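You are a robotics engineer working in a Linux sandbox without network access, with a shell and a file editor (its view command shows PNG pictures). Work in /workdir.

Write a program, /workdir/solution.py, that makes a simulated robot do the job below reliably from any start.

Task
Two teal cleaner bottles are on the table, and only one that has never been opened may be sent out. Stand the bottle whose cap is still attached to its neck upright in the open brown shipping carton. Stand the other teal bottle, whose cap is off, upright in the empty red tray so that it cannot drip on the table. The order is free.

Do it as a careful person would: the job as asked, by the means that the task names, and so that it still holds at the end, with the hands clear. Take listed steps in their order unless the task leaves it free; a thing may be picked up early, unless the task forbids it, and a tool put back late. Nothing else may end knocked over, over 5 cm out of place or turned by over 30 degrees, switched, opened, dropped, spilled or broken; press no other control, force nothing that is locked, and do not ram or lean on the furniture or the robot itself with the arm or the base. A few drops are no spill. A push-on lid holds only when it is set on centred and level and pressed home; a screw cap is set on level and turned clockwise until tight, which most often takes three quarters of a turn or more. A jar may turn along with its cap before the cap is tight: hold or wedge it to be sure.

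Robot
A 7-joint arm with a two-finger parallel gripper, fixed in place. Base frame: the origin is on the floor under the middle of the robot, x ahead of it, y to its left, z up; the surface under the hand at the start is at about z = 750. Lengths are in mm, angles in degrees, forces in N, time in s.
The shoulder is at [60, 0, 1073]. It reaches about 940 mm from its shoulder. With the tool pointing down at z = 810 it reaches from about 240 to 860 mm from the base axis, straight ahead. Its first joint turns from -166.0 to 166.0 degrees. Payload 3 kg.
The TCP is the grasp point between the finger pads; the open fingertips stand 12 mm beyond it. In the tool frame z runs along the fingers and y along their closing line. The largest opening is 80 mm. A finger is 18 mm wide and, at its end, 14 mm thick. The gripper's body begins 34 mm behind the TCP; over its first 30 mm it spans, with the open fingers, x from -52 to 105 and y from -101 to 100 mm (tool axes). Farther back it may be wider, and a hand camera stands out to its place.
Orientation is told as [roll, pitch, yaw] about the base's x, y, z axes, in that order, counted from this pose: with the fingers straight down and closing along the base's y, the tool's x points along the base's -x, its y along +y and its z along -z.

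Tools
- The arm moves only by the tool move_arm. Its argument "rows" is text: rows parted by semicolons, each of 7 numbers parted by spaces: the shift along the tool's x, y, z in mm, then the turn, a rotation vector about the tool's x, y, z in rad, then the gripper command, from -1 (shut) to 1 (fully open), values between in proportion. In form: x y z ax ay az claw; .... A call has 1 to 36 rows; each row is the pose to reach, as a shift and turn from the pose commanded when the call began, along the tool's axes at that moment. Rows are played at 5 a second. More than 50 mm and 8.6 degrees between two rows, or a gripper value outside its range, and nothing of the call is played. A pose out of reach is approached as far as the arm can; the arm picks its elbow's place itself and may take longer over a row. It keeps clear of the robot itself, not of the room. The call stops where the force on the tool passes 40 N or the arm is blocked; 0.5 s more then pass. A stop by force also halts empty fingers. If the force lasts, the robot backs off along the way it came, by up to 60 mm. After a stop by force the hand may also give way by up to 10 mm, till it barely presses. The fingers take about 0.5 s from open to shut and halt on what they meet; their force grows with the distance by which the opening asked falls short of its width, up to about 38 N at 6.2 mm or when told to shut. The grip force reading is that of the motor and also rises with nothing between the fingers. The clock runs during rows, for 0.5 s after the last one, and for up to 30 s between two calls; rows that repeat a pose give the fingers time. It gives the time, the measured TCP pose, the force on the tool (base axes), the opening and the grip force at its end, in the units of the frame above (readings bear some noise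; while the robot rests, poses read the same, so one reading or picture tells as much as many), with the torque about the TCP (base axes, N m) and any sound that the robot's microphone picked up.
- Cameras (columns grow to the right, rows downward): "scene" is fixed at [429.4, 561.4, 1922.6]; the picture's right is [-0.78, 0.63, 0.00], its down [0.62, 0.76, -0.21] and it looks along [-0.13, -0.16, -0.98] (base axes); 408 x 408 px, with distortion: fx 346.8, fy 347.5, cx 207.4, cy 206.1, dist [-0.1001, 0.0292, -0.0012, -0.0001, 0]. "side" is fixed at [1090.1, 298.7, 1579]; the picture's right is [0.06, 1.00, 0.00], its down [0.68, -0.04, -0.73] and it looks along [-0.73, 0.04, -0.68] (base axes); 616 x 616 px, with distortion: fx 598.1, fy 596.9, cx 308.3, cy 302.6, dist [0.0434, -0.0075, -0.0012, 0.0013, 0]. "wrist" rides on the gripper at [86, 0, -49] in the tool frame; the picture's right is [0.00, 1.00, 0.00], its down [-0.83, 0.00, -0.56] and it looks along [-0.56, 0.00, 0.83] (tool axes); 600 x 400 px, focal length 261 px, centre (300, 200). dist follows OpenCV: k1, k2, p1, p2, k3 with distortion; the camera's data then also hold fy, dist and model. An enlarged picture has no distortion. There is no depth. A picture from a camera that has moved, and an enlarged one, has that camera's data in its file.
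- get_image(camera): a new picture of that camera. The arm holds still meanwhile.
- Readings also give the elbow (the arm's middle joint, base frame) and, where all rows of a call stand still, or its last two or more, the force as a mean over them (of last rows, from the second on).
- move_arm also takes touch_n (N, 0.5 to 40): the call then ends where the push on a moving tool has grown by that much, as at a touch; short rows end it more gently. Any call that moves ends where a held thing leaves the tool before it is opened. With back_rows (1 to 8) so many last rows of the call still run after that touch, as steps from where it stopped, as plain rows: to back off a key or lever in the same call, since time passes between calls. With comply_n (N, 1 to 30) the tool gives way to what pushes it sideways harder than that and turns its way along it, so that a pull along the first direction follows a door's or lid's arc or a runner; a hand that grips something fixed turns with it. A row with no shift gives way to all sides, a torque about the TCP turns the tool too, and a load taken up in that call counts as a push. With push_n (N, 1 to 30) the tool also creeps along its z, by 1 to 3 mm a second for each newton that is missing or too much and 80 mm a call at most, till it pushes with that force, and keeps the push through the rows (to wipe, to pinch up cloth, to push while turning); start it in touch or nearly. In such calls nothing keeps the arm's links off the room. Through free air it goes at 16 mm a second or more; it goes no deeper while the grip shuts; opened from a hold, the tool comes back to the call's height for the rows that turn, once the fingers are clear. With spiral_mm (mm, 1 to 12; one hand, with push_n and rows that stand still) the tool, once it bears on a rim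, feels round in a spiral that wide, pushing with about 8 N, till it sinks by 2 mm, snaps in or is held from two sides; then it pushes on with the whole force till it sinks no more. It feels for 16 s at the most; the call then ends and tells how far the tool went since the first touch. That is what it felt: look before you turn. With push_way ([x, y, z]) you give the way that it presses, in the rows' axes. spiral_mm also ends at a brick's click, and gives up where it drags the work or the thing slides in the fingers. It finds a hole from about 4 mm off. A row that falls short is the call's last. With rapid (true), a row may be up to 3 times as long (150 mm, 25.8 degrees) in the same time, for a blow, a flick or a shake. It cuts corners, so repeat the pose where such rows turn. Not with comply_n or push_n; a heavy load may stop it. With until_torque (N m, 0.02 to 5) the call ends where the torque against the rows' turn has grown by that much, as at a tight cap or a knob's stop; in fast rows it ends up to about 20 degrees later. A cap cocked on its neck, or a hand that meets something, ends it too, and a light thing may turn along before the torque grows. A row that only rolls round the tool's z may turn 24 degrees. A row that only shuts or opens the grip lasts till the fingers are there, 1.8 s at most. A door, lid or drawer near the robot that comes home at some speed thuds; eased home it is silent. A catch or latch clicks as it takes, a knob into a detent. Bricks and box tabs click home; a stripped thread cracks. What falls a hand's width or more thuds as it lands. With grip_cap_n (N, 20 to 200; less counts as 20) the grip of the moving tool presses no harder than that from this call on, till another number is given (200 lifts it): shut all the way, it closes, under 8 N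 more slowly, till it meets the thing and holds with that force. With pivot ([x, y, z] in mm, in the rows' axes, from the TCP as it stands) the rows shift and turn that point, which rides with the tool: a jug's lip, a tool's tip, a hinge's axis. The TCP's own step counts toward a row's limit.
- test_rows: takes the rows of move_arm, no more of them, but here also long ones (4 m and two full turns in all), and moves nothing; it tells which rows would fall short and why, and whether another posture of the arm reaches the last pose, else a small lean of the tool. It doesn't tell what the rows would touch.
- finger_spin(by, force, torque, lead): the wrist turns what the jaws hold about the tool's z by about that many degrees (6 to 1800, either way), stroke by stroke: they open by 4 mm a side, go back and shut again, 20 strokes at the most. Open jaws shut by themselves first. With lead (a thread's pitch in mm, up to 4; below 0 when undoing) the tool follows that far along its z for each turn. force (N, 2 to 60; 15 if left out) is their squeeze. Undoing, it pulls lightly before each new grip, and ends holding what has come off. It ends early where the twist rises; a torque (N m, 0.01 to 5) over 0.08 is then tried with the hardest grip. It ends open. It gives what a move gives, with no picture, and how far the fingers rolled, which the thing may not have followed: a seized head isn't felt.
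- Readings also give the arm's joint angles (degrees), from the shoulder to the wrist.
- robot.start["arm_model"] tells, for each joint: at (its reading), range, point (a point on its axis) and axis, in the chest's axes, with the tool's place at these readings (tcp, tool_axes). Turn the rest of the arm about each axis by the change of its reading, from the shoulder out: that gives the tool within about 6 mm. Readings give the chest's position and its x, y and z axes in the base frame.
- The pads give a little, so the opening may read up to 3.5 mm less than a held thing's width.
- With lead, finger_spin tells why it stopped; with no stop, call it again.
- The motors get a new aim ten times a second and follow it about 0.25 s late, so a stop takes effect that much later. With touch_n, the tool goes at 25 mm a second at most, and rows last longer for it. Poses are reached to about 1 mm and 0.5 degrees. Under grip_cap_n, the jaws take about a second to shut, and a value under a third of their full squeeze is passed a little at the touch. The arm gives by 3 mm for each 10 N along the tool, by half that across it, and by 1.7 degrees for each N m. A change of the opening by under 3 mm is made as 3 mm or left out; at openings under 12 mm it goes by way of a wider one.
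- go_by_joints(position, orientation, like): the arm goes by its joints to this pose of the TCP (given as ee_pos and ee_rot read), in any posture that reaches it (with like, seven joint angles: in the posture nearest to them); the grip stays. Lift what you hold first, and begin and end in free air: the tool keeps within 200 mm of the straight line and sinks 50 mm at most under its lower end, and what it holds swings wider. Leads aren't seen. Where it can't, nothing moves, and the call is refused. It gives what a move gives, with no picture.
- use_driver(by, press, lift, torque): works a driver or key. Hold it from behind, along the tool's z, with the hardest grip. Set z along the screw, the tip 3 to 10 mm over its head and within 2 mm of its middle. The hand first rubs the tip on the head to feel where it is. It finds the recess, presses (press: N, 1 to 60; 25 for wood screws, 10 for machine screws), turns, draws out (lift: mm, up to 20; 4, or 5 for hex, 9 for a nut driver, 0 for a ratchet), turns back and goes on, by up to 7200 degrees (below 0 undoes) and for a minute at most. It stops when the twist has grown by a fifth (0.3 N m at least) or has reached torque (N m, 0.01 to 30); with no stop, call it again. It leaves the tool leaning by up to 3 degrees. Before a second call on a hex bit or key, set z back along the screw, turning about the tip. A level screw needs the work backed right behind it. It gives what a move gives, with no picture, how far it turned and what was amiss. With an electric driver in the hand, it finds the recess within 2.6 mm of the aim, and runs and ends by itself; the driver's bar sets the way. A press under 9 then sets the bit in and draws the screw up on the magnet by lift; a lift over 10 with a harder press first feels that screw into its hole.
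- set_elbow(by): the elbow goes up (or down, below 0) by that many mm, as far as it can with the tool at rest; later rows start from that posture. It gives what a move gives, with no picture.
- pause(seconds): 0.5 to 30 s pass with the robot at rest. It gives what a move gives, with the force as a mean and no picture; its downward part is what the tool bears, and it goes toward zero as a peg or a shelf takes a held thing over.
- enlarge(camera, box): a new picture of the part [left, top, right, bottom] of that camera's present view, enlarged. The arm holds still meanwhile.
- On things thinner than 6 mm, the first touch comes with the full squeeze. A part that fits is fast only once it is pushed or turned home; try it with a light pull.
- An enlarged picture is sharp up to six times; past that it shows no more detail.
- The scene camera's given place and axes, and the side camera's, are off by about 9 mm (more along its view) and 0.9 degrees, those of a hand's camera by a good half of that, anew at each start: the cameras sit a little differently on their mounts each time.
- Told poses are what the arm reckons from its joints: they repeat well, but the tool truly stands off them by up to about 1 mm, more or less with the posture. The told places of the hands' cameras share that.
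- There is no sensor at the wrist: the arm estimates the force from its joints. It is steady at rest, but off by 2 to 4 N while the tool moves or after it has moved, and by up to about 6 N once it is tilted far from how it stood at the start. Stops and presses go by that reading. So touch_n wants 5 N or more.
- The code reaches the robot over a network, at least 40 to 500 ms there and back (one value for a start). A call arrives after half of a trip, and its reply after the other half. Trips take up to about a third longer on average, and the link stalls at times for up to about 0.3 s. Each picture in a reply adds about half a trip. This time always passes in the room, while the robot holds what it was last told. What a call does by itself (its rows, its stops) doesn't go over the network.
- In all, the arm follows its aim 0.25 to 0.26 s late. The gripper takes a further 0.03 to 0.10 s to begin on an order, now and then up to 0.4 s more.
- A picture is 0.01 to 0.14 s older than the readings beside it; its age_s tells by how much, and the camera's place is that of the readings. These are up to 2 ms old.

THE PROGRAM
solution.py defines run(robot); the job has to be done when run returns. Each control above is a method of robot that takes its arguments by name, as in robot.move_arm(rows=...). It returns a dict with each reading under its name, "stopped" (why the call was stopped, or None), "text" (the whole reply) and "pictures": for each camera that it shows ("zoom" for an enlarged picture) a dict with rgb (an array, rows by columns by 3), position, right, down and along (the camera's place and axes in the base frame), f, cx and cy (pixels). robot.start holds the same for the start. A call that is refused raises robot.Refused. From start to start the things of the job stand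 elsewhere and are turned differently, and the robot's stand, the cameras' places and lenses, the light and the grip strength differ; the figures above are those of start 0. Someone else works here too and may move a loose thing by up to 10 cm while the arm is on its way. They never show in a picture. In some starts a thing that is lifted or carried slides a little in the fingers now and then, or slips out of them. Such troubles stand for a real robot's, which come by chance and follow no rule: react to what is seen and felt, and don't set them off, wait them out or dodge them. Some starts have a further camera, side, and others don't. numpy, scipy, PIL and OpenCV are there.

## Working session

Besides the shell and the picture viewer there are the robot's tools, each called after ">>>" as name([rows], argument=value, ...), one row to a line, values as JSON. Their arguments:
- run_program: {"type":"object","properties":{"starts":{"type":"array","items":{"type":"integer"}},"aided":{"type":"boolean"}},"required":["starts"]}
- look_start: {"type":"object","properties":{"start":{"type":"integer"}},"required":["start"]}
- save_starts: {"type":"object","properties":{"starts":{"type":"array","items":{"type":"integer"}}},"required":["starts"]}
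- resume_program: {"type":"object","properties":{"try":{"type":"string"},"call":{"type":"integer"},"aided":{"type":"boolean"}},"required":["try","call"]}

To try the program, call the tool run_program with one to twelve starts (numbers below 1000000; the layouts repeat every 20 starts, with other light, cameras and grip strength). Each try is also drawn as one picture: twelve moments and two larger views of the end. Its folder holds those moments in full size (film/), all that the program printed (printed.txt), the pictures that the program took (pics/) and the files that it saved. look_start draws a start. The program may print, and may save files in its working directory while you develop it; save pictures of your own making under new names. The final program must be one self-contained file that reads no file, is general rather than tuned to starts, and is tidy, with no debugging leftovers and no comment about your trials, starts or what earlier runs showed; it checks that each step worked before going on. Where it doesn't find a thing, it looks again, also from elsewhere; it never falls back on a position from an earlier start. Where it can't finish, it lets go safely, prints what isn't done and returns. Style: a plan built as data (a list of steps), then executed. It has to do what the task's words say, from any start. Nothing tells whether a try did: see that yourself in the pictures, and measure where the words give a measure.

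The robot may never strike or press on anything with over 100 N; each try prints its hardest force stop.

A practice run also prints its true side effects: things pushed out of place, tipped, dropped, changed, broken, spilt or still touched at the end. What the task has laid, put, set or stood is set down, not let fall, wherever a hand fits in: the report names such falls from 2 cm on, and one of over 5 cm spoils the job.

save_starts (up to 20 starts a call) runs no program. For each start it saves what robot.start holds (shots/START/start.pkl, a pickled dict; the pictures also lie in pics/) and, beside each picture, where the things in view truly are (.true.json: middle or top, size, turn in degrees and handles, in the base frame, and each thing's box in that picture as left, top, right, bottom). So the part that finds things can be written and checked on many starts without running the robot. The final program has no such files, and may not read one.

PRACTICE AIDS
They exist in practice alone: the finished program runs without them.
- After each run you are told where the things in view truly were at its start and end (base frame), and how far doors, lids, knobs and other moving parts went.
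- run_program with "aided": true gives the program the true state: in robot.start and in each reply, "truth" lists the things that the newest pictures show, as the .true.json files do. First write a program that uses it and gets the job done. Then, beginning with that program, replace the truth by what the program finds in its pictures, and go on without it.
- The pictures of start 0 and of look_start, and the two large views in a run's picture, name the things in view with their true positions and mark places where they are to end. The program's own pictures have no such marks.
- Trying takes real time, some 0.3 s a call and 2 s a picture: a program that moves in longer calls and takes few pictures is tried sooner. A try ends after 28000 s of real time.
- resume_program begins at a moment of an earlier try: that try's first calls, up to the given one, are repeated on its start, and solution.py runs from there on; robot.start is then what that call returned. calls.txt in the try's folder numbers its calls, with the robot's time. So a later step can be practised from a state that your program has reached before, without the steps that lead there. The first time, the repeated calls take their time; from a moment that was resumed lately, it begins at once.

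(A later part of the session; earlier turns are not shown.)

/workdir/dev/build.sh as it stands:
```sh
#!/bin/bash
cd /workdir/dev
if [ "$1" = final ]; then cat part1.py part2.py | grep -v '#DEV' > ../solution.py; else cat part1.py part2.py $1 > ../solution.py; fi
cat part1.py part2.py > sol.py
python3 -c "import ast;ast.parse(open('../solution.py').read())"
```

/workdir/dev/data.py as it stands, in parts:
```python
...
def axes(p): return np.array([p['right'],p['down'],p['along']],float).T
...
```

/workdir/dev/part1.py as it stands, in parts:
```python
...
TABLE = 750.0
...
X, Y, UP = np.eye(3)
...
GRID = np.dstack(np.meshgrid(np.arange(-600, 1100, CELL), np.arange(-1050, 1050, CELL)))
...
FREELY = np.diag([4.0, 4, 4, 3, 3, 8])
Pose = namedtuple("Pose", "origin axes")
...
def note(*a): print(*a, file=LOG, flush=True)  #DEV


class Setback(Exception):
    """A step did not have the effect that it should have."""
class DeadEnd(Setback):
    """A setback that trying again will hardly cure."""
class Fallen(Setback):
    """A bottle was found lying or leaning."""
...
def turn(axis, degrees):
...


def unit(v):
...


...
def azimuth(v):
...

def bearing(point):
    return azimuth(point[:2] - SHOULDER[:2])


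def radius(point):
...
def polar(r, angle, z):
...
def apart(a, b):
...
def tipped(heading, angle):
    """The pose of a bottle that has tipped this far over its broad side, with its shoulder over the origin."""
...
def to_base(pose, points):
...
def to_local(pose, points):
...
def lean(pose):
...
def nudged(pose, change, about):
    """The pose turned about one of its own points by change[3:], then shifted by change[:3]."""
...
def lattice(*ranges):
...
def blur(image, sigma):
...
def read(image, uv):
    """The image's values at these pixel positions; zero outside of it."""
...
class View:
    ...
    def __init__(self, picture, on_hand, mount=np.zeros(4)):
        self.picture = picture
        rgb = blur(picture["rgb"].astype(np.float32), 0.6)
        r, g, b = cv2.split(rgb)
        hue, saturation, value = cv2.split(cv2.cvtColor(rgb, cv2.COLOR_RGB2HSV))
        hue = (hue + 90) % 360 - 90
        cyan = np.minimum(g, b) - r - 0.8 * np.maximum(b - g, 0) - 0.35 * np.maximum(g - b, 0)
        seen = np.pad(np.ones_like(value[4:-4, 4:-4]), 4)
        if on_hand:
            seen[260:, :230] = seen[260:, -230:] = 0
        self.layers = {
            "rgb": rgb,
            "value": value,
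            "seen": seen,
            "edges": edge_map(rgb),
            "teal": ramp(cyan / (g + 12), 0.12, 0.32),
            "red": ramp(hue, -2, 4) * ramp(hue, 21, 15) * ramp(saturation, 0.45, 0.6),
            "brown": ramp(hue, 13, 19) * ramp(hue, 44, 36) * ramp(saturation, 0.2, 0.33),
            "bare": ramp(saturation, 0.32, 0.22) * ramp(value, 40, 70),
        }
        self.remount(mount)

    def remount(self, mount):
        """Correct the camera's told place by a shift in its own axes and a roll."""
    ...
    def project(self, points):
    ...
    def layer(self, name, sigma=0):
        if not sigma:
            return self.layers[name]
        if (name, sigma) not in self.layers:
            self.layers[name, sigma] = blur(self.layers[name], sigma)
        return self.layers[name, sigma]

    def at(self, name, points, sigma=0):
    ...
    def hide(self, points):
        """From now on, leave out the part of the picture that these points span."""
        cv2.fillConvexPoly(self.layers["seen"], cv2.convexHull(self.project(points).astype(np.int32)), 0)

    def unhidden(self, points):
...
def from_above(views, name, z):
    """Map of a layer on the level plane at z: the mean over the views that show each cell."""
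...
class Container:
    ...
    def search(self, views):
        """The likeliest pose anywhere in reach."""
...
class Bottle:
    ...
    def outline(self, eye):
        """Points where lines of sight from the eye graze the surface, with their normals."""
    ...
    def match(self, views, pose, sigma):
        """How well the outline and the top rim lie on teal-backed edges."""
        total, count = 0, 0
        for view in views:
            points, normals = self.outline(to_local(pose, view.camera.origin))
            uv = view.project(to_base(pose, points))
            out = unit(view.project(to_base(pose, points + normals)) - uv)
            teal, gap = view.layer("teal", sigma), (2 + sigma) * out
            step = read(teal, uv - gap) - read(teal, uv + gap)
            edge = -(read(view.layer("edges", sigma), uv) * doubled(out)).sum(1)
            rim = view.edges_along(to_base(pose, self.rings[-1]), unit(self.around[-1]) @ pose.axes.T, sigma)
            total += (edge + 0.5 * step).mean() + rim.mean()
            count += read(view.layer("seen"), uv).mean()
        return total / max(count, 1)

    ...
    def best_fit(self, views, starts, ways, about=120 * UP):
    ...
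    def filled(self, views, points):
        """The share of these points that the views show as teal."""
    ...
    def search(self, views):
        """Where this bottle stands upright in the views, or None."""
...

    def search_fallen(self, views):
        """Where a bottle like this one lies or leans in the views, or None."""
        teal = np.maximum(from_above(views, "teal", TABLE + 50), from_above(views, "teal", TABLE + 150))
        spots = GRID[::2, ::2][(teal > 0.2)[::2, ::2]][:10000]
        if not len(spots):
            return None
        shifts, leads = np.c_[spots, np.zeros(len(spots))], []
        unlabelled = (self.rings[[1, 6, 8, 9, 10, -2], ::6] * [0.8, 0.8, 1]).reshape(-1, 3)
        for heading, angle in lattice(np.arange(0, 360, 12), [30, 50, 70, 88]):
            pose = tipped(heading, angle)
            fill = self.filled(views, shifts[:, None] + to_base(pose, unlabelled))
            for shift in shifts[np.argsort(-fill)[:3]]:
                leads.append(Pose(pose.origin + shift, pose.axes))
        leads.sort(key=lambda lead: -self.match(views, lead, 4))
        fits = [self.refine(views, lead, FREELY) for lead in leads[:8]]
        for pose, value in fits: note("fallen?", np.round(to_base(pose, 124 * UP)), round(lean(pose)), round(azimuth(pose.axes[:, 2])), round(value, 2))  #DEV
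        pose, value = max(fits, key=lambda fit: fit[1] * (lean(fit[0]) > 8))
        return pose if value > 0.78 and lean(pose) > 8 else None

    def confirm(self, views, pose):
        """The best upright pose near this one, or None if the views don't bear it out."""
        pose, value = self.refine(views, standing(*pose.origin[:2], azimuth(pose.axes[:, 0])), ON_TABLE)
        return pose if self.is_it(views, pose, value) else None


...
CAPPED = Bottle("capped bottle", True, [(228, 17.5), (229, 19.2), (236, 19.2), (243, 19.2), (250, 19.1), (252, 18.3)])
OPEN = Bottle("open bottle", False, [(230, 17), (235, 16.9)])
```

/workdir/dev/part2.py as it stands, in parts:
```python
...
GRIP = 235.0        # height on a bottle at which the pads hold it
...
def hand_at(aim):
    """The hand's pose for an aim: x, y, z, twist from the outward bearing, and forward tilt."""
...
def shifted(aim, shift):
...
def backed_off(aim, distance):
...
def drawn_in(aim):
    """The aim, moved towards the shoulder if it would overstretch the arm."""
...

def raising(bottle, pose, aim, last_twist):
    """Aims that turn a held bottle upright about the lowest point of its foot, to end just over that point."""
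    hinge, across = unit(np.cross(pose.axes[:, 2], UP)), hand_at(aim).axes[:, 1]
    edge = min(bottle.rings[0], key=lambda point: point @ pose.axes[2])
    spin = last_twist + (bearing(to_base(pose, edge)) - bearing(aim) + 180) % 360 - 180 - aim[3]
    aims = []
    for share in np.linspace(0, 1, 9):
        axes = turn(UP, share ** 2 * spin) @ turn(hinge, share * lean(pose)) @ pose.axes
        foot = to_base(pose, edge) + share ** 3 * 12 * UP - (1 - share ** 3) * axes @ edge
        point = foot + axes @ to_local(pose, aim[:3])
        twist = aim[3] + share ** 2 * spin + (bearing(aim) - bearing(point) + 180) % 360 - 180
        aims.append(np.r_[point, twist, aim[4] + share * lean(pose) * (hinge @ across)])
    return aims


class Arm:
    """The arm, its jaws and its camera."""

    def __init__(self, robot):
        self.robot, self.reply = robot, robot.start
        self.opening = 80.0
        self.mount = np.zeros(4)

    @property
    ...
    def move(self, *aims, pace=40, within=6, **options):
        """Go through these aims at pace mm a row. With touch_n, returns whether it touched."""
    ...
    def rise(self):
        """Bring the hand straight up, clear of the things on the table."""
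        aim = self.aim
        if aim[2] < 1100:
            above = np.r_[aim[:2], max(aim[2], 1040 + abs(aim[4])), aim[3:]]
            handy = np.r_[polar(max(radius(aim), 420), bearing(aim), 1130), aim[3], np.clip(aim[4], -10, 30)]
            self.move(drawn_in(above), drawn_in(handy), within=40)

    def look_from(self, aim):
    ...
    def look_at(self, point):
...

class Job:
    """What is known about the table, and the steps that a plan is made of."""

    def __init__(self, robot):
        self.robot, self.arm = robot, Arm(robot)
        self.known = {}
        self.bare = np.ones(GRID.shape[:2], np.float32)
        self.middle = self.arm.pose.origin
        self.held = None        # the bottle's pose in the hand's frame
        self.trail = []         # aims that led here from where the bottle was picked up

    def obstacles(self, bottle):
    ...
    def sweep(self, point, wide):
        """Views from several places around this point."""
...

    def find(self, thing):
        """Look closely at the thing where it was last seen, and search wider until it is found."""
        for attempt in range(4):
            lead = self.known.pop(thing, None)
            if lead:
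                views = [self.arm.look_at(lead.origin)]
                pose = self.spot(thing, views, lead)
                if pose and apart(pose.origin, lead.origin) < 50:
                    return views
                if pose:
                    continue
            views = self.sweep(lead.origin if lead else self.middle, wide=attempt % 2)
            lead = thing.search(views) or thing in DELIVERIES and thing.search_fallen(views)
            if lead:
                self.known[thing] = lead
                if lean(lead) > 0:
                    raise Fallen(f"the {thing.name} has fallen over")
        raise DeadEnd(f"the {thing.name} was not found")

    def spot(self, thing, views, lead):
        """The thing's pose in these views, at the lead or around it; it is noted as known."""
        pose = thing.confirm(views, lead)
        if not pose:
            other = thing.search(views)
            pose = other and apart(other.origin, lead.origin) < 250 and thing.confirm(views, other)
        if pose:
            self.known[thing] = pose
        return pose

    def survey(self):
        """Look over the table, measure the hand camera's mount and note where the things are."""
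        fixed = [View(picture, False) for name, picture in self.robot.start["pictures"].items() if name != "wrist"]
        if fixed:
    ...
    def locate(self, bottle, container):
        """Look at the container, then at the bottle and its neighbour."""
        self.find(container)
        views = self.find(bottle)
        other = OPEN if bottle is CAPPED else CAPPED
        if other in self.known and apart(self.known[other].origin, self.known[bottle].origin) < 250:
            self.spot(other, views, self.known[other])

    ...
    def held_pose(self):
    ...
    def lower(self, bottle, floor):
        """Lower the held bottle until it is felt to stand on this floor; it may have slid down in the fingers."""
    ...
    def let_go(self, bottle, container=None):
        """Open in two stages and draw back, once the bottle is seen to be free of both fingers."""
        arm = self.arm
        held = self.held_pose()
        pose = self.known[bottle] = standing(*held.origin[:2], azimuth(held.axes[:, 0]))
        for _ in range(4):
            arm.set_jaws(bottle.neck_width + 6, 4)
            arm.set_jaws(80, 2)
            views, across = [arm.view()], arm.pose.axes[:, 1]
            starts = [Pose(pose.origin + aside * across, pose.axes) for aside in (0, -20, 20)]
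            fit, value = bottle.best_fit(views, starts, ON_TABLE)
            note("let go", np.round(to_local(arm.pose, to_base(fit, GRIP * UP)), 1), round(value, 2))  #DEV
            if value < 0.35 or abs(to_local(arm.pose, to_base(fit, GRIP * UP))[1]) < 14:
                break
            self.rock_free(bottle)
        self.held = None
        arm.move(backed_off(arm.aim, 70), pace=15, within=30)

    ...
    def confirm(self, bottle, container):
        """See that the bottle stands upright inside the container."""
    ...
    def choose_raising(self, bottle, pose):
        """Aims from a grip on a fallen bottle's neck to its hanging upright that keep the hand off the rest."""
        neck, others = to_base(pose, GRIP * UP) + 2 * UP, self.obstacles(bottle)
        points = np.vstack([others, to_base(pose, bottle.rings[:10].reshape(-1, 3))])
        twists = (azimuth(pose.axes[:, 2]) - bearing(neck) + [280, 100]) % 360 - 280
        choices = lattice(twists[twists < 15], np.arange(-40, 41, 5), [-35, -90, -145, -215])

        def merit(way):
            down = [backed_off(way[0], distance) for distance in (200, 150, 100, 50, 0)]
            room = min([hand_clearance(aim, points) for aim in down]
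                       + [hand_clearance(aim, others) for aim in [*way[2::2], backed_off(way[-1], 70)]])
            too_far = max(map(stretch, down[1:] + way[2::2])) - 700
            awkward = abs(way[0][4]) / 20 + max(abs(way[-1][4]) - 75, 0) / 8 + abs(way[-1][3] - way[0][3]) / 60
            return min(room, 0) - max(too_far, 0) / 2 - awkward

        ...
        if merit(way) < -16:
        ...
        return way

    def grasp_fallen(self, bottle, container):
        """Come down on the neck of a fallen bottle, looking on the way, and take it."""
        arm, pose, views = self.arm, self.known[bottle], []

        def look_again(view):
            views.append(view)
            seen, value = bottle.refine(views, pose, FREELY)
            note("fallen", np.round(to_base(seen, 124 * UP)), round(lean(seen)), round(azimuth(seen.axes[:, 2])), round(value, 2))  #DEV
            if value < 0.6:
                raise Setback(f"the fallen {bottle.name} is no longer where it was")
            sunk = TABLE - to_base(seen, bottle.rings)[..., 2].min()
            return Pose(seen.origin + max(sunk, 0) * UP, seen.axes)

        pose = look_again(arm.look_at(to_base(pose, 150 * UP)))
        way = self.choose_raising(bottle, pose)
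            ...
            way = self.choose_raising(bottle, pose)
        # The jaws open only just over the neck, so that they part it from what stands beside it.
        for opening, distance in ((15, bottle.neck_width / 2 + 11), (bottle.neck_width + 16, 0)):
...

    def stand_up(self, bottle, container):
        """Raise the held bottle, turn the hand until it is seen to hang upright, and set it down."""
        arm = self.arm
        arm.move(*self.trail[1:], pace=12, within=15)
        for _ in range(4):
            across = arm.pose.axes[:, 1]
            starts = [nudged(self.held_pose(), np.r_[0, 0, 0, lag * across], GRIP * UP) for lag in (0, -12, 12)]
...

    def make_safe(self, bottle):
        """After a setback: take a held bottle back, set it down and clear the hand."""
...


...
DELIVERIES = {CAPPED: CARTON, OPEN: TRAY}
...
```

```bash
cd /workdir/dev; python3 - <<'EOF'
s=open('part2.py').read()
s=s.replace('''        if aim[2] < 1100:
            above = np.r_[aim[:2], max(aim[2], 1040 + abs(aim[4])), aim[3:]]
            handy = np.r_[polar(max(radius(aim), 420), bearing(aim), 1130), aim[3], np.clip(aim[4], -10, 30)]
            self.move(drawn_in(above), drawn_in(handy), within=40)
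''','''        tilt = np.clip(aim[4], -10, 30)
        if aim[2] < 1040:
            self.move(drawn_in(np.r_[aim[:2], 1050, aim[3], (aim[4] + tilt) / 2]), within=np.inf)
        if aim[2] < 1100:
            self.move(drawn_in(np.r_[polar(max(radius(aim), 420), bearing(aim), 1130), aim[3], tilt]), within=60)
''')
a=s.index("    def find(self, thing):"); b=s.index("    def spot(self, thing, views, lead):")
s=s[:a]+'''    def find(self, thing):
        """Look closely at the thing where it was last seen, and search wider until it is found."""
        for attempt in range(5):
            lead = self.known.pop(thing, None)
            if lead:
                views = [self.arm.look_at(to_base(lead, 120 * UP))]
                pose = self.spot(thing, views, lead)
                if pose and apart(pose.origin, lead.origin) < 50:
                    return views
                if pose:
                    continue
                if lean(lead) > 8 and self.spot_fallen(thing, views, lead):
                    raise Fallen(f"the {thing.name} has fallen over")
            views = self.sweep(lead.origin if lead else self.middle, wide=attempt % 2)
            lead = thing.search(views)
            if lead:
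                self.known[thing] = lead
            elif thing in DELIVERIES:
                self.spot_fallen(thing, views, None)
        raise DeadEnd(f"the {thing.name} was not found")

    def spot_fallen(self, bottle, views, lead):
        """The bottle's pose in these views if it lies or leans, at the lead or anywhere; it is noted as known."""
        for other in DELIVERIES.keys() & self.known.keys() - {bottle}:
            for view in views:
                view.hide(to_base(self.known[other], other.walls))
        pose = bottle.confirm_fallen(views, [lead] if lead else bottle.fallen_leads(views))
        if pose:
            self.known[bottle] = pose
        return pose

'''+s[b:]
a=s.index("        arm, pose, views = self.arm, self.known[bottle], []"); b=s.index("        # The jaws open only just")
s=s[:a]+'''        arm, pose, views = self.arm, self.known[bottle], []
        way = self.choose_raising(bottle, pose)
        arm.move(drawn_in(np.r_[way[0][:2], 1100, way[0][3], 0]), within=40)
        for distance in (200, 130, 70):
            arm.move(drawn_in(backed_off(way[0], distance)), within=30)
            views.append(arm.view())
            pose = self.spot_fallen(bottle, views, pose)
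            if not pose:
                raise Setback(f"the fallen {bottle.name} is no longer where it was")
            way = self.choose_raising(bottle, pose)
'''+s[b:]
s=s.replace("neck, others = to_base(pose, GRIP * UP) + 2 * UP, self.obstacles(bottle)","neck, others = to_base(pose, (GRIP - 3) * UP) + 2 * UP, self.obstacles(bottle)")
s=s.replace("            if value < 0.35 or abs(to_local(arm.pose, to_base(fit, GRIP * UP))[1]) < 14:","            if value < 0.6 or abs(to_local(arm.pose, to_base(fit, GRIP * UP))[1]) < 14:")
s=s.replace('''        foot = to_base(pose, edge) + share ** 3 * 12 * UP - (1 - share ** 3) * axes @ edge
        point = foot + axes @ to_local(pose, aim[:3])
''','''        point = to_base(pose, edge) + axes @ (to_local(pose, aim[:3]) - edge)
''')
open('part2.py','w').write(s)
p=open('part1.py').read()
a=p.index("    def search_fallen(self, views):"); b=p.index('''    def confirm(self, views, pose):
        """The best upright''')
p=p[:a]+'''    def fallen_leads(self, views):
        """The likeliest poses in which a bottle may lie or lean in the views."""
        teal = np.maximum(from_above(views, "teal", TABLE + 50), from_above(views, "teal", TABLE + 150))
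        spots = GRID[::2, ::2][(teal > 0.2)[::2, ::2]][:10000]
        if not len(spots):
            return []
        shifts, leads = np.c_[spots, np.zeros(len(spots))], []
        unlabelled = (self.rings[[1, 6, 8, 9, 10, -2], ::6] * [0.8, 0.8, 1]).reshape(-1, 3)
        for heading, angle in lattice(np.arange(0, 360, 12), [30, 50, 70, 88]):
            pose = tipped(heading, angle)
            fill = self.filled(views, shifts[:, None] + to_base(pose, unlabelled))
            for shift in shifts[np.argsort(-fill)[:3]]:
                leads.append(Pose(pose.origin + shift, pose.axes))
        return sorted(leads, key=lambda lead: -self.match(views, lead, 4))[:8]

    def confirm_fallen(self, views, leads):
        """The best pose near these leads, or None unless the views show a bottle lying or leaning there."""
        if not leads:
            return None
        pose, value = self.best_fit(views, leads, FREELY)
        note("fallen", np.round(to_base(pose, 124 * UP)), round(lean(pose)), round(azimuth(pose.axes[:, 2])), round(value, 2))  #DEV
        sunk = max(TABLE - to_base(pose, self.rings)[..., 2].min(), 0)
        return Pose(pose.origin + sunk * UP, pose.axes) if value > 0.7 and lean(pose) > 8 else None

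'''+p[b:]
p=p.replace('''        cv2.fillConvexPoly(self.layers["seen"], cv2.convexHull(self.project(points).astype(np.int32)), 0)
''','''        outline = cv2.convexHull(self.project(points).astype(np.int32))
        for name in ("seen", "teal", "edges"):
            cv2.fillConvexPoly(self.layers[name], outline, 0)
        self.blurred = {}
''')
p=p.replace('''        if (name, sigma) not in self.layers:
            self.layers[name, sigma] = blur(self.layers[name], sigma)
        return self.layers[name, sigma]
''','''        if (name, sigma) not in self.blurred:
            self.blurred[name, sigma] = blur(self.layers[name], sigma)
        return self.blurred[name, sigma]
''')
p=p.replace('''        self.remount(mount)

    def remount''','''        self.blurred = {}
        self.remount(mount)

    def remount''')
p=p.replace('''            points, normals = self.outline(to_local(pose, view.camera.origin))
''','''            points, normals = self.outline(to_local(pose, view.camera.origin))
            if not len(points):
                continue
''')
open('part1.py','w').write(p)
EOF
cat > exp17.py <<'EOF'

def run(robot):
    job = Job(robot); arm = job.arm
    job.survey()
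    b = OPEN if CAPPED in job.known else CAPPED
    def truth(tag):
        rep = robot.get_image(camera="scene")
        tr = [t for t in rep.get("truth") or [] if t["name"] == "cleaner bottle"]
        tr.sort(key=lambda t: apart(np.array(t["centre"]), arm.pose.origin))
        h = job.held_pose() if job.held else None
        note("T", tag, tr and {k: tr[0][k] for k in tr[0] if k in ("centre", "tilt", "yaw")}, h and (np.round(to_base(h, 124 * UP)), round(lean(h))))
    for k in range(2):
        try:
            job.find(b)
            break
        except Fallen:
            pass
        try:
            job.grasp_fallen(b, None)
            truth("grasped")
            for aim in job.trail[1:]:
                arm.move(aim, pace=12, within=15); truth("up")
            across = arm.pose.axes[:, 1]
            starts = [nudged(job.held_pose(), np.r_[0, 0, 0, lag * across], GRIP * UP) for lag in (0, -12, 12)]
            pose, value = b.best_fit([arm.view()], starts, FREELY / 2, about=GRIP * UP)
            note("raised", np.round(to_base(pose, 124 * UP)), round(lean(pose), 1), round(value, 2))
            job.lower(b, TABLE); truth("lowered")
            job.let_go(b); truth("free")
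        except Setback as e:
            note("!!", e); job.make_safe(b)
EOF
./build.sh exp17.py
```

```text
(no output)
```

>>> resume_program(try="029_start6", call=76, aided=true)

```text
start 6: the program ran to its end; ended at 138 s after 18 calls; force stops 0; side effects: floor cleaner tipped; floor cleaner was dropped, not set down; picture: runs/049_start6/film.png
truly, at the start (base frame, mm): cleaner bottle middle [370.0, 539.0, 874.0], turned -69.0 degrees; shipping carton top [610.0, 196.0, 752.0], turned 3.0 degrees; cleaner bottle middle [216.0, 629.0, 874.0], turned 29.0 degrees; outgoing post tray top [51.0, 764.0, 752.0], turned 60.0 degrees; lid middle [370.0, 539.0, 989.0], turned -69.0 degrees; lid middle [318.0, 672.0, 762.0], turned -135.0 degrees; paper roll middle [474.0, 622.0, 778.0], turned -135.0 degrees; shipping carton back flap middle [605.0, 303.0, 891.0], turned to 115.0 degrees (shut 0.0, open 130.0); staple strip middle [417.0, 686.0, 755.0], turned -45.0 degrees
truly, at the end (base frame, mm): cleaner bottle middle [370.0, 539.0, 874.0], turned -69.0 degrees; shipping carton top [610.0, 196.0, 752.0], turned 3.0 degrees; cleaner bottle middle [292.0, 497.0, 781.0], turned 30.0 degrees; outgoing post tray top [51.0, 764.0, 752.0], turned 60.0 degrees; lid middle [370.0, 539.0, 989.0], turned -69.0 degrees
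truly, parts that move: shipping carton back flap turns from 0 (shut) to 130 (open) degrees: 115 at the start, 115 to 115 on the way, 115 at the end
```

```bash
cd /workdir; grep -v match runs/049_start6/log.txt | cut -c1-200 | tail -30
```

```text
   112.4 [216.0, 630.2, 1049.3, -15.0, -0.1] F [-0.3, -0.3, -0.7] w 79.6 2  
   113.8 [216.6, 630.0, 1130.3, -14.9, -0.2] F [-0.5, -0.4, -0.2] w 79.6 4  
   116.2 [-40.0, 509.3, 1250.1, -14.9, 34.2] F [-0.9, -0.4, 0.2] w 79.6 9  
   118.5 [186.4, 505.0, 1249.5, -14.8, 33.9] F [-1.5, -1.1, 0.6] w 79.6 7  
   120.8 [386.0, 403.3, 1250.6, -15.1, 34.2] F [-1.4, 0.2, 0.0] w 79.6 7  
mount [-0.125   2.     -8.5     0.1875] 0.93121135
   127.5 [-40.7, 511.7, 1250.7, -15.0, 33.9] F [-0.9, -0.9, 0.4] w 79.6 12  
   129.8 [186.2, 504.4, 1249.2, -14.8, 34.0] F [-0.6, 0.1, -0.5] w 79.6 7  
   132.1 [386.5, 402.8, 1250.7, -15.2, 33.9] F [-0.3, -0.1, -1.3] w 79.6 7  
fallen [296. 495. 785.] 90 -59 1.1
   136.1 [276.3, 462.5, 1199.0, -15.1, 22.2] F [0.6, -1.2, 0.3] w 79.6 5  
fallen [293. 493. 777.] 77 -59 1.39
fallen grip [ 348.  403.  833. -113.  -25.] -16.5 384 [197. 605. 982. -93.  52.]
!! the neck of the fallen open bottle cannot be reached
   137.9 [274.3, 459.9, 1200.2, -15.2, 22.2] F [-0.2, -0.7, -0.3] w 79.6 2  
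fallen [293. 495. 783.] 77 -59 1.38
fallen grip [ 347.  405.  834. -114.  -25.] -16.4 385 [197. 607. 982. -93.  52.]
!! the neck of the fallen open bottle cannot be reached
```

```bash
cd /workdir/dev; python3 - <<'EOF'
s=open('part2.py').read()
a=s.index("    def find(self, thing):"); b=s.index("    def spot(self, thing, views, lead):")
s=s[:a]+'''    def find(self, thing):
        """Look closely at the thing where it was last seen, and search wider until it is found."""
        for attempt in range(4):
            lead = self.known.pop(thing, None)
            if lead:
                views = [self.arm.look_at(to_base(lead, 120 * UP))]
                pose = self.spot(thing, views, lead)
                if pose and apart(pose.origin, lead.origin) < 50:
                    return views
                if pose:
                    continue
            self.swept = self.sweep(lead.origin if lead else self.middle, wide=attempt % 2)
            lead = thing.search(self.swept)
            if lead:
                self.known[thing] = lead
            elif thing in DELIVERIES and self.spot_fallen(thing, self.swept):
                raise Fallen(f"the {thing.name} has fallen over")
        raise DeadEnd(f"the {thing.name} was not found")

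    def spot_fallen(self, bottle, views, lead=None):
        """The bottle's pose in these views if it lies or leans, at the lead or anywhere; it is noted as known."""
        other = other_than(bottle)
        for view in views if other in self.known else ():
            view.hide(to_base(self.known[other], other.walls))
        pose = bottle.confirm_fallen(views, [lead] if lead else bottle.fallen_leads(views))
        if pose:
            self.known[bottle] = pose
        return pose

'''+s[b:]
s=s.replace("        other = OPEN if bottle is CAPPED else CAPPED\n","        other = other_than(bottle)\n")
s=s.replace('''class Job:
''','''def other_than(bottle):
    return OPEN if bottle is CAPPED else CAPPED


class Job:
''')
s=s.replace('''        self.held = None        # the bottle's pose in the hand's frame
''','''        self.swept = []         # the views of the last search
        self.held = None        # the bottle's pose in the hand's frame
''')
s=s.replace("arm, pose, views = self.arm, self.known[bottle], []","arm, pose, views = self.arm, self.known[bottle], list(self.swept)")
s=s.replace("        for distance in (200, 130, 70):","        for distance in (180, 70):")
open('part2.py','w').write(s)
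EOF
./build.sh exp17.py
```

```text
(no output)
```

>>> resume_program(try="029_start6", call=76, aided=true)

```text
start 6: the program ran to its end; ended at 144 s after 22 calls; force stops 0; side effects: floor cleaner tipped; floor cleaner was dropped, not set down; picture: runs/050_start6/film.png
truly, at the start (base frame, mm): cleaner bottle middle [370.0, 539.0, 874.0], turned -69.0 degrees; shipping carton top [610.0, 196.0, 752.0], turned 3.0 degrees; cleaner bottle middle [216.0, 629.0, 874.0], turned 29.0 degrees; outgoing post tray top [51.0, 764.0, 752.0], turned 60.0 degrees; lid middle [370.0, 539.0, 989.0], turned -69.0 degrees; lid middle [318.0, 672.0, 762.0], turned -135.0 degrees; paper roll middle [474.0, 622.0, 778.0], turned -135.0 degrees; shipping carton back flap middle [605.0, 303.0, 891.0], turned to 115.0 degrees (shut 0.0, open 130.0); staple strip middle [417.0, 686.0, 755.0], turned -45.0 degrees
truly, at the end (base frame, mm): cleaner bottle middle [370.0, 539.0, 874.0], turned -69.0 degrees; shipping carton top [610.0, 196.0, 752.0], turned 3.0 degrees; cleaner bottle middle [292.0, 497.0, 781.0], turned 30.0 degrees; outgoing post tray top [51.0, 764.0, 752.0], turned 60.0 degrees; lid middle [370.0, 539.0, 989.0], turned -69.0 degrees; shipping carton back flap middle [605.0, 303.0, 891.0], turned to 115.0 degrees (shut 0.0, open 130.0)
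truly, parts that move: shipping carton back flap turns from 0 (shut) to 130 (open) degrees: 115 at the start, 115 to 115 on the way, 115 at the end
```

```bash
cd /workdir; grep -v match runs/050_start6/log.txt | cut -c1-200 | tail -n +10 | head -70
```

```text
fallen [296. 496. 786.] 91 -59 1.1
fallen grip [ 351.  403.  785. -113.  -20.] -21.6 398 [194. 617. 992. -93.  71.]
!! the neck of the fallen open bottle cannot be reached
   136.4 [275.9, 463.6, 1199.9, -15.0, 22.3] F [0.8, -1.4, 0.5] w 79.6 5  
   139.2 [-21.8, 514.0, 1249.5, -15.3, 33.6] F [-0.7, -0.2, -0.4] w 79.6 9  
   141.5 [203.7, 499.9, 1250.2, -14.5, 34.0] F [0.2, -0.9, 0.2] w 79.6 7  
   143.8 [401.2, 391.7, 1250.4, -15.2, 34.3] F [-0.8, -0.7, 0.7] w 79.6 7  
fallen [296. 495. 785.] 92 -60 1.11
fallen grip [ 351.  402.  784. -114.  -20.] -21.1 397 [199. 614. 992. -93.  72.]
!! the neck of the fallen open bottle cannot be reached
```

```bash
cd /workdir; for r in 047_start6 048_start9 045_start1 046_start5; do echo $r; grep -v match runs/$r/log.txt | grep -B12 -m1 "== grasp_fallen ..open" | grep "^   " | tail -2 | cut -c1-80; head -2 runs/$r/calls.txt; done; grep -n " 17[0-9]\.[0-9] s" runs/047_start6/calls.txt
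```

```text
047_start6
   169.1 [185.7, 505.9, 1249.5, -15.0, 33.9] F [-0.7, 0.6, 0.6] w 79.6 7  
   171.4 [387.5, 405.2, 1250.3, -14.6, 33.9] F [-0.8, -0.7, 0.0] w 79.6 7  
1 1.3 s move_arm
2 7.1 s move_arm
048_start9
   141.2 [265.4, 477.9, 1249.8, -15.0, 33.9] F [-2.5, -2.7, 2.5] w 80.2 7  
   143.4 [447.2, 346.4, 1250.8, -15.1, 34.3] F [-0.3, -2.2, 0.6] w 80.2 7  
1 1.5 s move_arm
2 7.3 s move_arm
045_start1
   102.4 [333.5, 443.3, 1251.5, -15.1, 34.1] F [2.0, -0.2, 2.7] w 79.6 7  
   104.8 [494.5, 285.7, 1250.2, -14.7, 33.8] F [0.8, -2.4, 1.8] w 79.6 7  
1 1.5 s move_arm
2 7.4 s move_arm
046_start5
   206.4 [475.5, 314.1, 1250.1, -14.7, 34.0] F [-0.2, 2.6, -1.4] w 79.7 7  
   208.8 [567.8, 109.6, 1249.9, -15.0, 33.9] F [-0.1, 3.6, -1.4] w 79.7 7  
1 1.5 s move_arm
2 7.5 s move_arm
113:113 171.4 s move_arm
114:114 171.5 s get_image
115:115 174.7 s move_arm
116:116 174.8 s get_image
117:117 179.9 s move_arm
```

```bash
cd /workdir/dev; sed -i 's/b = OPEN if CAPPED in job.known else CAPPED/b = OPEN/' exp17.py; ./build.sh exp17.py
```

```text
(no output)
```

>>> resume_program(try="047_start6", call=116, aided=true)

```text
start 6: the program ran to its end; ended at 241 s after 51 calls; force stops 0; side effects: none; picture: runs/051_start6/film.png
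truly, at the start (base frame, mm): cleaner bottle middle [370.0, 539.0, 874.0], turned -69.0 degrees; shipping carton top [610.0, 196.0, 752.0], turned 3.0 degrees; cleaner bottle middle [216.0, 629.0, 874.0], turned 29.0 degrees; outgoing post tray top [51.0, 764.0, 752.0], turned 60.0 degrees; lid middle [370.0, 539.0, 989.0], turned -69.0 degrees; lid middle [318.0, 672.0, 762.0], turned -135.0 degrees; paper roll middle [474.0, 622.0, 778.0], turned -135.0 degrees; shipping carton back flap middle [605.0, 303.0, 891.0], turned to 115.0 degrees (shut 0.0, open 130.0); staple strip middle [417.0, 686.0, 755.0], turned -45.0 degrees
truly, at the end (base frame, mm): cleaner bottle middle [611.0, 195.0, 877.0], turned -110.0 degrees; shipping carton top [610.0, 196.0, 752.0], turned 3.0 degrees; cleaner bottle middle [215.0, 605.0, 874.0], turned 73.0 degrees; outgoing post tray top [51.0, 764.0, 752.0], turned 60.0 degrees
truly, parts that move: shipping carton back flap turns from 0 (shut) to 130 (open) degrees: 115 at the start, 115 to 115 on the way, 115 at the end; shipping carton front flap turns from 0 (shut) to 130 (open) degrees: 115 at the start, 115 to 115 on the way, 115 at the end; heavy stapler lever turns from 0 (shut) to 32 (open) degrees: -0 at the start, -0 to -0 on the way, -0 at the end; adding machine zero key slides from 0 (shut) to 3 (open) mm: -0 at the start, -0 to -0 on the way, -0 at the end; adding machine total key slides from 0 (shut) to 3 (open) mm: -0 at the start, -0 to -0 on the way, -0 at the end
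```

```bash
cd /workdir; grep -v match runs/051_start6/log.txt | cut -c1-200 | tail -n +8 | head -70
```

```text
fallen [294. 494. 783.] 89 -60 1.25
fallen grip [ 349.  401.  787. -114.  -10.] -1.4 402 [206. 606. 985. -93.  79.]
   197.7 [348.5, 401.8, 1099.7, -113.9, 0.0] F [-0.8, -1.1, -0.3] w 79.6 16  
   199.3 [364.7, 373.3, 964.3, -113.6, -10.0] F [-0.3, 0.1, -0.3] w 79.6 5  
fallen [293. 494. 784.] 89 -60 1.24
fallen grip [ 347.  401.  787. -114.  -10.] -1.4 401 [205. 606. 986. -93.  79.]
   201.4 [352.9, 390.4, 855.7, -113.9, -10.0] F [-1.2, -0.5, 0.1] w 79.6 4  
fallen [292. 494. 783.] 90 -60 1.22
fallen grip [ 347.  401.  786. -114.  -10.] -1.4 401 [204. 606. 986. -93.  80.]
   203.7 [352.9, 390.4, 855.9, -113.9, -10.0] F [-1.2, -0.5, 0.1] w 14.8 3  
   206.3 [349.6, 396.9, 813.5, -114.1, -10.0] F [-0.3, -2.0, -0.6] w 14.8 10  
   207.7 [349.5, 397.1, 813.5, -114.2, -10.0] F [-0.4, -1.9, -0.7] w 50.0 3  
   209.8 [347.6, 401.1, 786.5, -114.2, -10.0] F [-0.6, -1.1, -0.8] w 50.0 7  
   211.4 [347.2, 400.2, 786.2, -113.7, -10.0] F [-0.2, -0.5, 0.1] w 34.0 4  
T grasped {'centre': [292.0, 496.0, 781.0], 'yaw': 30.0, 'tilt': 90} (array([292., 494., 783.]), 90)
   213.3 [343.3, 411.5, 829.8, -114.7, 1.1] F [-0.4, -1.4, -0.9] w 33.6 5  
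T up {'centre': [289.0, 505.0, 803.0], 'yaw': 31.0, 'tilt': 79} (array([289., 503., 806.]), 79)
   215.1 [340.9, 430.6, 872.5, -113.6, 12.5] F [0.0, -1.2, -0.5] w 33.6 5  
T up {'centre': [286.0, 515.0, 824.0], 'yaw': 33.0, 'tilt': 67} (array([287., 514., 828.]), 67)
   216.9 [334.3, 459.4, 908.6, -112.4, 23.6] F [-1.0, -1.3, 0.2] w 33.6 5  
T up {'centre': [281.0, 531.0, 842.0], 'yaw': 36.0, 'tilt': 56} (array([281., 531., 846.]), 56)
   218.8 [323.0, 492.4, 940.5, -110.9, 35.1] F [-0.5, 1.3, -2.0] w 33.6 5  
T up {'centre': [275.0, 548.0, 857.0], 'yaw': 40.0, 'tilt': 44} (array([275., 549., 862.]), 45)
   220.6 [307.8, 529.6, 964.8, -107.3, 46.0] F [-2.0, -0.4, -1.3] w 33.6 5  
T up {'centre': [268.0, 567.0, 868.0], 'yaw': 47.0, 'tilt': 32} (array([265., 569., 873.]), 34)
   222.4 [280.0, 563.6, 980.0, -103.9, 57.5] F [-0.9, 0.7, -0.2] w 33.6 5  
T up {'centre': [252.0, 583.0, 874.0], 'yaw': 54.0, 'tilt': 21} (array([248., 586., 879.]), 22)
   224.2 [246.5, 590.8, 987.8, -98.7, 68.1] F [-2.2, 0.4, -1.2] w 33.6 5  
T up {'centre': [235.0, 597.0, 877.0], 'yaw': 63.0, 'tilt': 10} (array([229., 600., 881.]), 12)
   226.1 [204.0, 606.6, 985.9, -93.0, 79.7] F [-2.5, 0.3, -1.5] w 33.6 5  
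T up {'centre': [212.0, 605.0, 875.0], 'yaw': 73.0, 'tilt': 1} (array([206., 607., 877.]), 0)
raised [245. 594. 885.] 21.9 1.04
   228.0 [204.5, 607.1, 985.5, -93.0, 79.7] F [-2.7, 0.3, 1.1] w 33.6 7 stopped in row 3: the force on the tool changed by as much as was aske 
T lowered {'centre': [213.0, 605.0, 874.0], 'yaw': 73.0, 'tilt': 1} (array([207., 607., 877.]), 0)
   229.8 [204.3, 606.1, 985.5, -93.0, 79.7] F [-2.5, 0.1, 1.4] w 39.6 4  
   231.1 [204.3, 606.1, 985.5, -92.9, 79.7] F [-2.6, 0.1, 1.5] w 79.6 2  
let go [ 1.2 -1.9  8.5] 1.27
   233.2 [137.9, 625.6, 998.0, -93.1, 79.6] F [-3.0, -0.5, 0.8] w 79.6 6  
T free {'centre': [215.0, 605.0, 874.0], 'yaw': 73.0, 'tilt': 0} None
   235.3 [137.6, 625.9, 1050.3, -92.9, 55.2] F [-1.4, -0.3, -0.3] w 79.6 6  
   237.2 [138.1, 625.6, 1129.6, -93.0, 30.0] F [-0.5, -0.7, -0.4] w 79.6 6  
   240.4 [197.6, 568.0, 1199.8, -15.1, 22.1] F [-1.1, -1.1, 0.5] w 79.6 13  
```

```bash
cd /workdir/dev; python3 - <<'EOF'
s=open('part2.py').read()
a=s.index("def raising(bottle, pose, aim, last_twist):"); b=s.index("class Arm:")
s=s[:a]+'''def raising(bottle, pose, aim, last_twist):
    """Aims that roll a held bottle upright over the lowest point of its foot, then lift it over that point."""
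    hinge, across = unit(np.cross(pose.axes[:, 2], UP)), hand_at(aim).axes[:, 1]
    edge = min(bottle.rings[0], key=lambda point: point @ pose.axes[2])
    pivot, heading = to_base(pose, edge), bearing(aim) + aim[3]
    spin = last_twist - aim[3] + wrapped(bearing(pivot) - bearing(aim))
    aims = []
    for share in np.linspace(0, 1, 9):
        axes = turn(UP, share ** 2 * spin) @ turn(hinge, share * lean(pose)) @ pose.axes
        point = pivot + axes @ (to_local(pose, aim[:3]) - edge)
        twist = aim[3] + share ** 2 * spin + wrapped(bearing(aim) - bearing(point))
        aims.append(np.r_[point, twist, aim[4] + share * lean(pose) * (hinge @ across)])
    return aims + [shifted(aims[-1], 10 * UP), shifted(aims[-1], 10 * UP + axes @ edge)]


'''.replace("    pivot, heading = to_base(pose, edge), bearing(aim) + aim[3]\n","    pivot = to_base(pose, edge)\n")+s[b:]
a=s.index("    def stand_up(self, bottle, container):"); b=s.index("    def make_safe(self, bottle):")
s=s[:a]+'''    def stand_up(self, bottle, container):
        """Raise the held bottle along the chosen way and set it down."""
        self.arm.move(*self.trail[1:], pace=12, within=12)
        self.lower(bottle, TABLE)

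'''+s[b:]
open('part2.py','w').write(s)
p=open('part1.py').read()
p=p.replace('''def bearing(point):''','''def wrapped(degrees):
    return (degrees + 180) % 360 - 180


def bearing(point):''')
open('part1.py','w').write(p)
EOF
./build.sh
```

```text
(no output)
```

>>> resume_program(try="029_start1", call=26)

```text
start 1: the program ran to its end; ended at 204 s after 83 calls; force stops 0; side effects: none; picture: runs/052_start1/film.png
truly, at the start (base frame, mm): cleaner bottle middle [558.0, 426.0, 874.0], turned 37.0 degrees; shipping carton top [656.0, 228.0, 752.0], turned -73.0 degrees; cleaner bottle middle [434.0, 605.0, 874.0], turned -33.0 degrees; outgoing post tray top [113.0, 769.0, 752.0], turned -4.0 degrees; shipping carton front flap middle [554.0, 197.0, 891.0], turned to 115.0 degrees (shut 0.0, open 130.0); lid middle [558.0, 426.0, 989.0], turned 37.0 degrees; shipping carton middle [656.0, 228.0, 800.0], turned -73.0 degrees; shipping carton back flap middle [758.0, 259.0, 891.0], turned to 115.0 degrees (shut 0.0, open 130.0)
truly, at the end (base frame, mm): cleaner bottle middle [657.0, 230.0, 877.0], turned -30.0 degrees; shipping carton top [656.0, 227.0, 752.0], turned -73.0 degrees; cleaner bottle middle [112.0, 771.0, 878.0], turned 146.0 degrees; outgoing post tray top [113.0, 769.0, 752.0], turned -4.0 degrees; lid middle [657.0, 230.0, 992.0], turned -30.0 degrees; shipping carton front flap middle [554.0, 196.0, 891.0], turned to 115.0 degrees (shut 0.0, open 130.0); shipping carton back flap middle [759.0, 258.0, 891.0], turned to 115.0 degrees (shut 0.0, open 130.0); shipping carton middle [656.0, 227.0, 800.0], turned -73.0 degrees
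truly, parts that move: shipping carton front flap turns from 0 (shut) to 130 (open) degrees: 115 at the start, 115 to 115 on the way, 115 at the end; shipping carton back flap turns from 0 (shut) to 130 (open) degrees: 115 at the start, 115 to 115 on the way, 115 at the end; heavy stapler lever turns from 0 (shut) to 32 (open) degrees: -0 at the start, -0 to -0 on the way, -0 at the end; adding machine zero key slides from 0 (shut) to 3 (open) mm: -0 at the start, -0 to -0 on the way, -0 at the end; adding machine one key slides from 0 (shut) to 3 (open) mm: -0 at the start, -0 to -0 on the way, -0 at the end; adding machine total key slides from 0 (shut) to 3 (open) mm: -0 at the start, -0 to -0 on the way, -0 at the end; hole punch lever turns from 0 (shut) to 34 (open) degrees: -0 at the start, -0 to -0 on the way, -0 at the end; adding machine two key slides from 0 (shut) to 3 (open) mm: -0 at the start, -0 to -0 on the way, -0 at the end
locate: the open bottle has fallen over
Both bottles stand where they belong.
```

>>> resume_program(try="029_start5", call=86)

```text
start 5: the program ran to its end; ended at 481 s after 190 calls; force stops 3, the hardest at 40 N; side effects: floor cleaner tipped; picture: runs/053_start5/film.png
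truly, at the start (base frame, mm): cleaner bottle middle [541.0, 20.0, 874.0], turned -78.0 degrees; shipping carton top [567.0, -218.0, 752.0], turned 58.0 degrees; cleaner bottle middle [508.0, 332.0, 874.0], turned -134.0 degrees; outgoing post tray top [521.0, 597.0, 752.0], turned -87.0 degrees
truly, at the end (base frame, mm): cleaner bottle middle [565.0, 38.0, 781.0], turned 26.0 degrees; shipping carton top [553.0, -230.0, 752.0], turned 67.0 degrees; cleaner bottle middle [521.0, 595.0, 878.0], turned -74.0 degrees; outgoing post tray top [521.0, 597.0, 752.0], turned -87.0 degrees; lid middle [615.0, -66.0, 781.0], turned 26.0 degrees; shipping carton middle [553.0, -230.0, 800.0], turned 67.0 degrees; shipping carton back flap middle [446.0, -184.0, 885.0], turned to 130.0 degrees (shut 0.0, open 130.0); shipping carton front flap middle [651.0, -272.0, 890.0], turned to 115.9 degrees (shut 0.0, open 130.0); report middle [810.0, -30.0, 760.0], turned -178.0 degrees; report middle [810.0, -30.0, 753.0], turned 180.0 degrees; ink pad middle [770.0, -260.0, 756.0], turned -90.0 degrees; paper roll middle [775.0, 155.0, 778.0], turned 180.0 degrees; rubber stamp middle [860.0, -200.0, 786.0], turned -90.0 degrees; rubber stamp middle [860.0, -275.0, 786.0], turned -90.0 degrees; staple strip middle [780.0, 240.0, 755.0], turned -90.0 degrees; adding machine zero key middle [929.0, -251.0, 781.0], slid to -0.0 (shut 0.0, open 3.0)
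truly, parts that move: shipping carton back flap turns from 0 (shut) to 130 (open) degrees: 115 at the start, 115 to 130 on the way, 130 at the end; shipping carton front flap turns from 0 (shut) to 130 (open) degrees: 115 at the start, 115 to 115.9 on the way, 115.9 at the end; heavy stapler lever turns from 0 (shut) to 32 (open) degrees: -0 at the start, -0 to -0 on the way, -0 at the end; postal scale tare key slides from 0 (shut) to 3 (open) mm: -0 at the start, -0 to -0 on the way, -0 at the end; adding machine zero key slides from 0 (shut) to 3 (open) mm: -0 at the start, -0 to -0 on the way, -0 at the end
locate: the capped bottle has fallen over
locate: the capped bottle has fallen over
grasp_fallen: the neck of the fallen capped bottle cannot be reached
locate: the open bottle has fallen over
confirm: the capped bottle has fallen over
grasp_fallen: the fingers did not close on the neck of the capped bottle
locate: the capped bottle has fallen over
grasp_fallen: the fingers did not close on the neck of the capped bottle
locate: the capped bottle has fallen over
grasp_fallen: the fingers did not close on the neck of the capped bottle
Not done: the capped bottle does not stand in the brown carton.
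```

>>> resume_program(try="029_start9", call=61)

```text
start 9: the program ran to its end; ended at 281 s after 109 calls; force stops 1, the hardest at 40 N; side effects: none; picture: runs/054_start9/film.png
truly, at the start (base frame, mm): cleaner bottle middle [450.0, 437.0, 874.0], turned -167.0 degrees; shipping carton top [559.0, 245.0, 752.0], turned -62.0 degrees; cleaner bottle middle [279.0, 501.0, 874.0], turned 124.0 degrees; outgoing post tray top [27.0, 762.0, 752.0], turned -65.0 degrees; lid middle [450.0, 437.0, 989.0], turned -167.0 degrees; shipping carton front flap middle [464.0, 195.0, 891.0], turned to 115.0 degrees (shut 0.0, open 130.0); lid middle [283.0, 707.0, 762.0], turned -135.0 degrees; paper roll middle [438.0, 658.0, 778.0], turned -135.0 degrees; shipping carton middle [559.0, 245.0, 800.0], turned -62.0 degrees; shipping carton back flap middle [653.0, 294.0, 891.0], turned to 115.0 degrees (shut 0.0, open 130.0)
truly, at the end (base frame, mm): cleaner bottle middle [560.0, 243.0, 877.0], turned 171.0 degrees; shipping carton top [559.0, 245.0, 752.0], turned -62.0 degrees; cleaner bottle middle [30.0, 763.0, 878.0], turned 151.0 degrees; outgoing post tray top [27.0, 762.0, 752.0], turned -65.0 degrees; lid middle [560.0, 243.0, 992.0], turned 171.0 degrees; shipping carton front flap middle [464.0, 195.0, 891.0], turned to 115.0 degrees (shut 0.0, open 130.0); shipping carton back flap middle [653.0, 294.0, 891.0], turned to 115.0 degrees (shut 0.0, open 130.0); shipping carton middle [559.0, 245.0, 800.0], turned -62.0 degrees
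truly, parts that move: shipping carton front flap turns from 0 (shut) to 130 (open) degrees: 115 at the start, 115 to 115 on the way, 115 at the end; shipping carton back flap turns from 0 (shut) to 130 (open) degrees: 115 at the start, 115 to 115 on the way, 115 at the end; adding machine zero key slides from 0 (shut) to 3 (open) mm: -0 at the start, -0 to -0 on the way, -0 at the end; adding machine total key slides from 0 (shut) to 3 (open) mm: -0 at the start, -0 to -0 on the way, -0 at the end; adding machine one key slides from 0 (shut) to 3 (open) mm: -0 at the start, -0 to -0 on the way, -0 at the end; heavy stapler lever turns from 0 (shut) to 32 (open) degrees: -0 at the start, -0 to -0 on the way, -0 at the end; hole punch lever turns from 0 (shut) to 34 (open) degrees: -0 at the start, -0 to -0 on the way, -0 at the end; heavy stapler staple magazine slides from 0 (shut) to 85 (open) mm: 0 at the start, 0 to 0 on the way, 0 at the end
locate: the open bottle has fallen over
grasp_fallen: the fingers did not close on the neck of the open bottle
locate: the open bottle has fallen over
Both bottles stand where they belong.
```

>>> resume_program(try="029_start11", call=76)

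```text
start 11: the program ran to its end; ended at 259 s after 61 calls; force stops 0; side effects: floor cleaner tipped; floor cleaner was dropped, not set down; picture: runs/055_start11/film.png
truly, at the start (base frame, mm): cleaner bottle middle [274.0, 548.0, 874.0], turned -151.0 degrees; shipping carton top [640.0, 161.0, 752.0], turned -27.0 degrees; cleaner bottle middle [354.0, 479.0, 874.0], turned 64.0 degrees; outgoing post tray top [124.0, 670.0, 752.0], turned 46.0 degrees; lid middle [274.0, 548.0, 989.0], turned -151.0 degrees; shipping carton back flap middle [689.0, 255.0, 891.0], turned to 115.0 degrees (shut 0.0, open 130.0); shipping carton front flap middle [591.0, 66.0, 891.0], turned to 115.0 degrees (shut 0.0, open 130.0); shipping carton middle [640.0, 161.0, 800.0], turned -27.0 degrees; paper roll middle [474.0, 622.0, 778.0], turned -135.0 degrees; report middle [629.0, 516.0, 760.0], turned -133.0 degrees; report middle [629.0, 516.0, 753.0], turned -135.0 degrees
truly, at the end (base frame, mm): cleaner bottle middle [639.0, 157.0, 877.0], turned 155.0 degrees; shipping carton top [640.0, 161.0, 752.0], turned -27.0 degrees; cleaner bottle middle [499.0, 411.0, 781.0], turned 63.0 degrees; outgoing post tray top [124.0, 670.0, 752.0], turned 46.0 degrees; lid middle [639.0, 157.0, 992.0], turned 155.0 degrees; shipping carton back flap middle [689.0, 255.0, 891.0], turned to 115.0 degrees (shut 0.0, open 130.0); shipping carton front flap middle [591.0, 66.0, 891.0], turned to 115.0 degrees (shut 0.0, open 130.0)
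truly, parts that move: shipping carton back flap turns from 0 (shut) to 130 (open) degrees: 115 at the start, 115 to 115 on the way, 115 at the end; shipping carton front flap turns from 0 (shut) to 130 (open) degrees: 115 at the start, 115 to 115 on the way, 115 at the end; adding machine total key slides from 0 (shut) to 3 (open) mm: -0 at the start, -0 to -0 on the way, -0 at the end; adding machine zero key slides from 0 (shut) to 3 (open) mm: -0 at the start, -0 to -0 on the way, -0 at the end
locate: the open bottle has fallen over
grasp_fallen: the neck of the fallen open bottle cannot be reached
locate: the open bottle has fallen over
grasp_fallen: the neck of the fallen open bottle cannot be reached
locate: the open bottle has fallen over
grasp_fallen: the neck of the fallen open bottle cannot be reached
Not done: the open bottle does not stand in the red tray.
```

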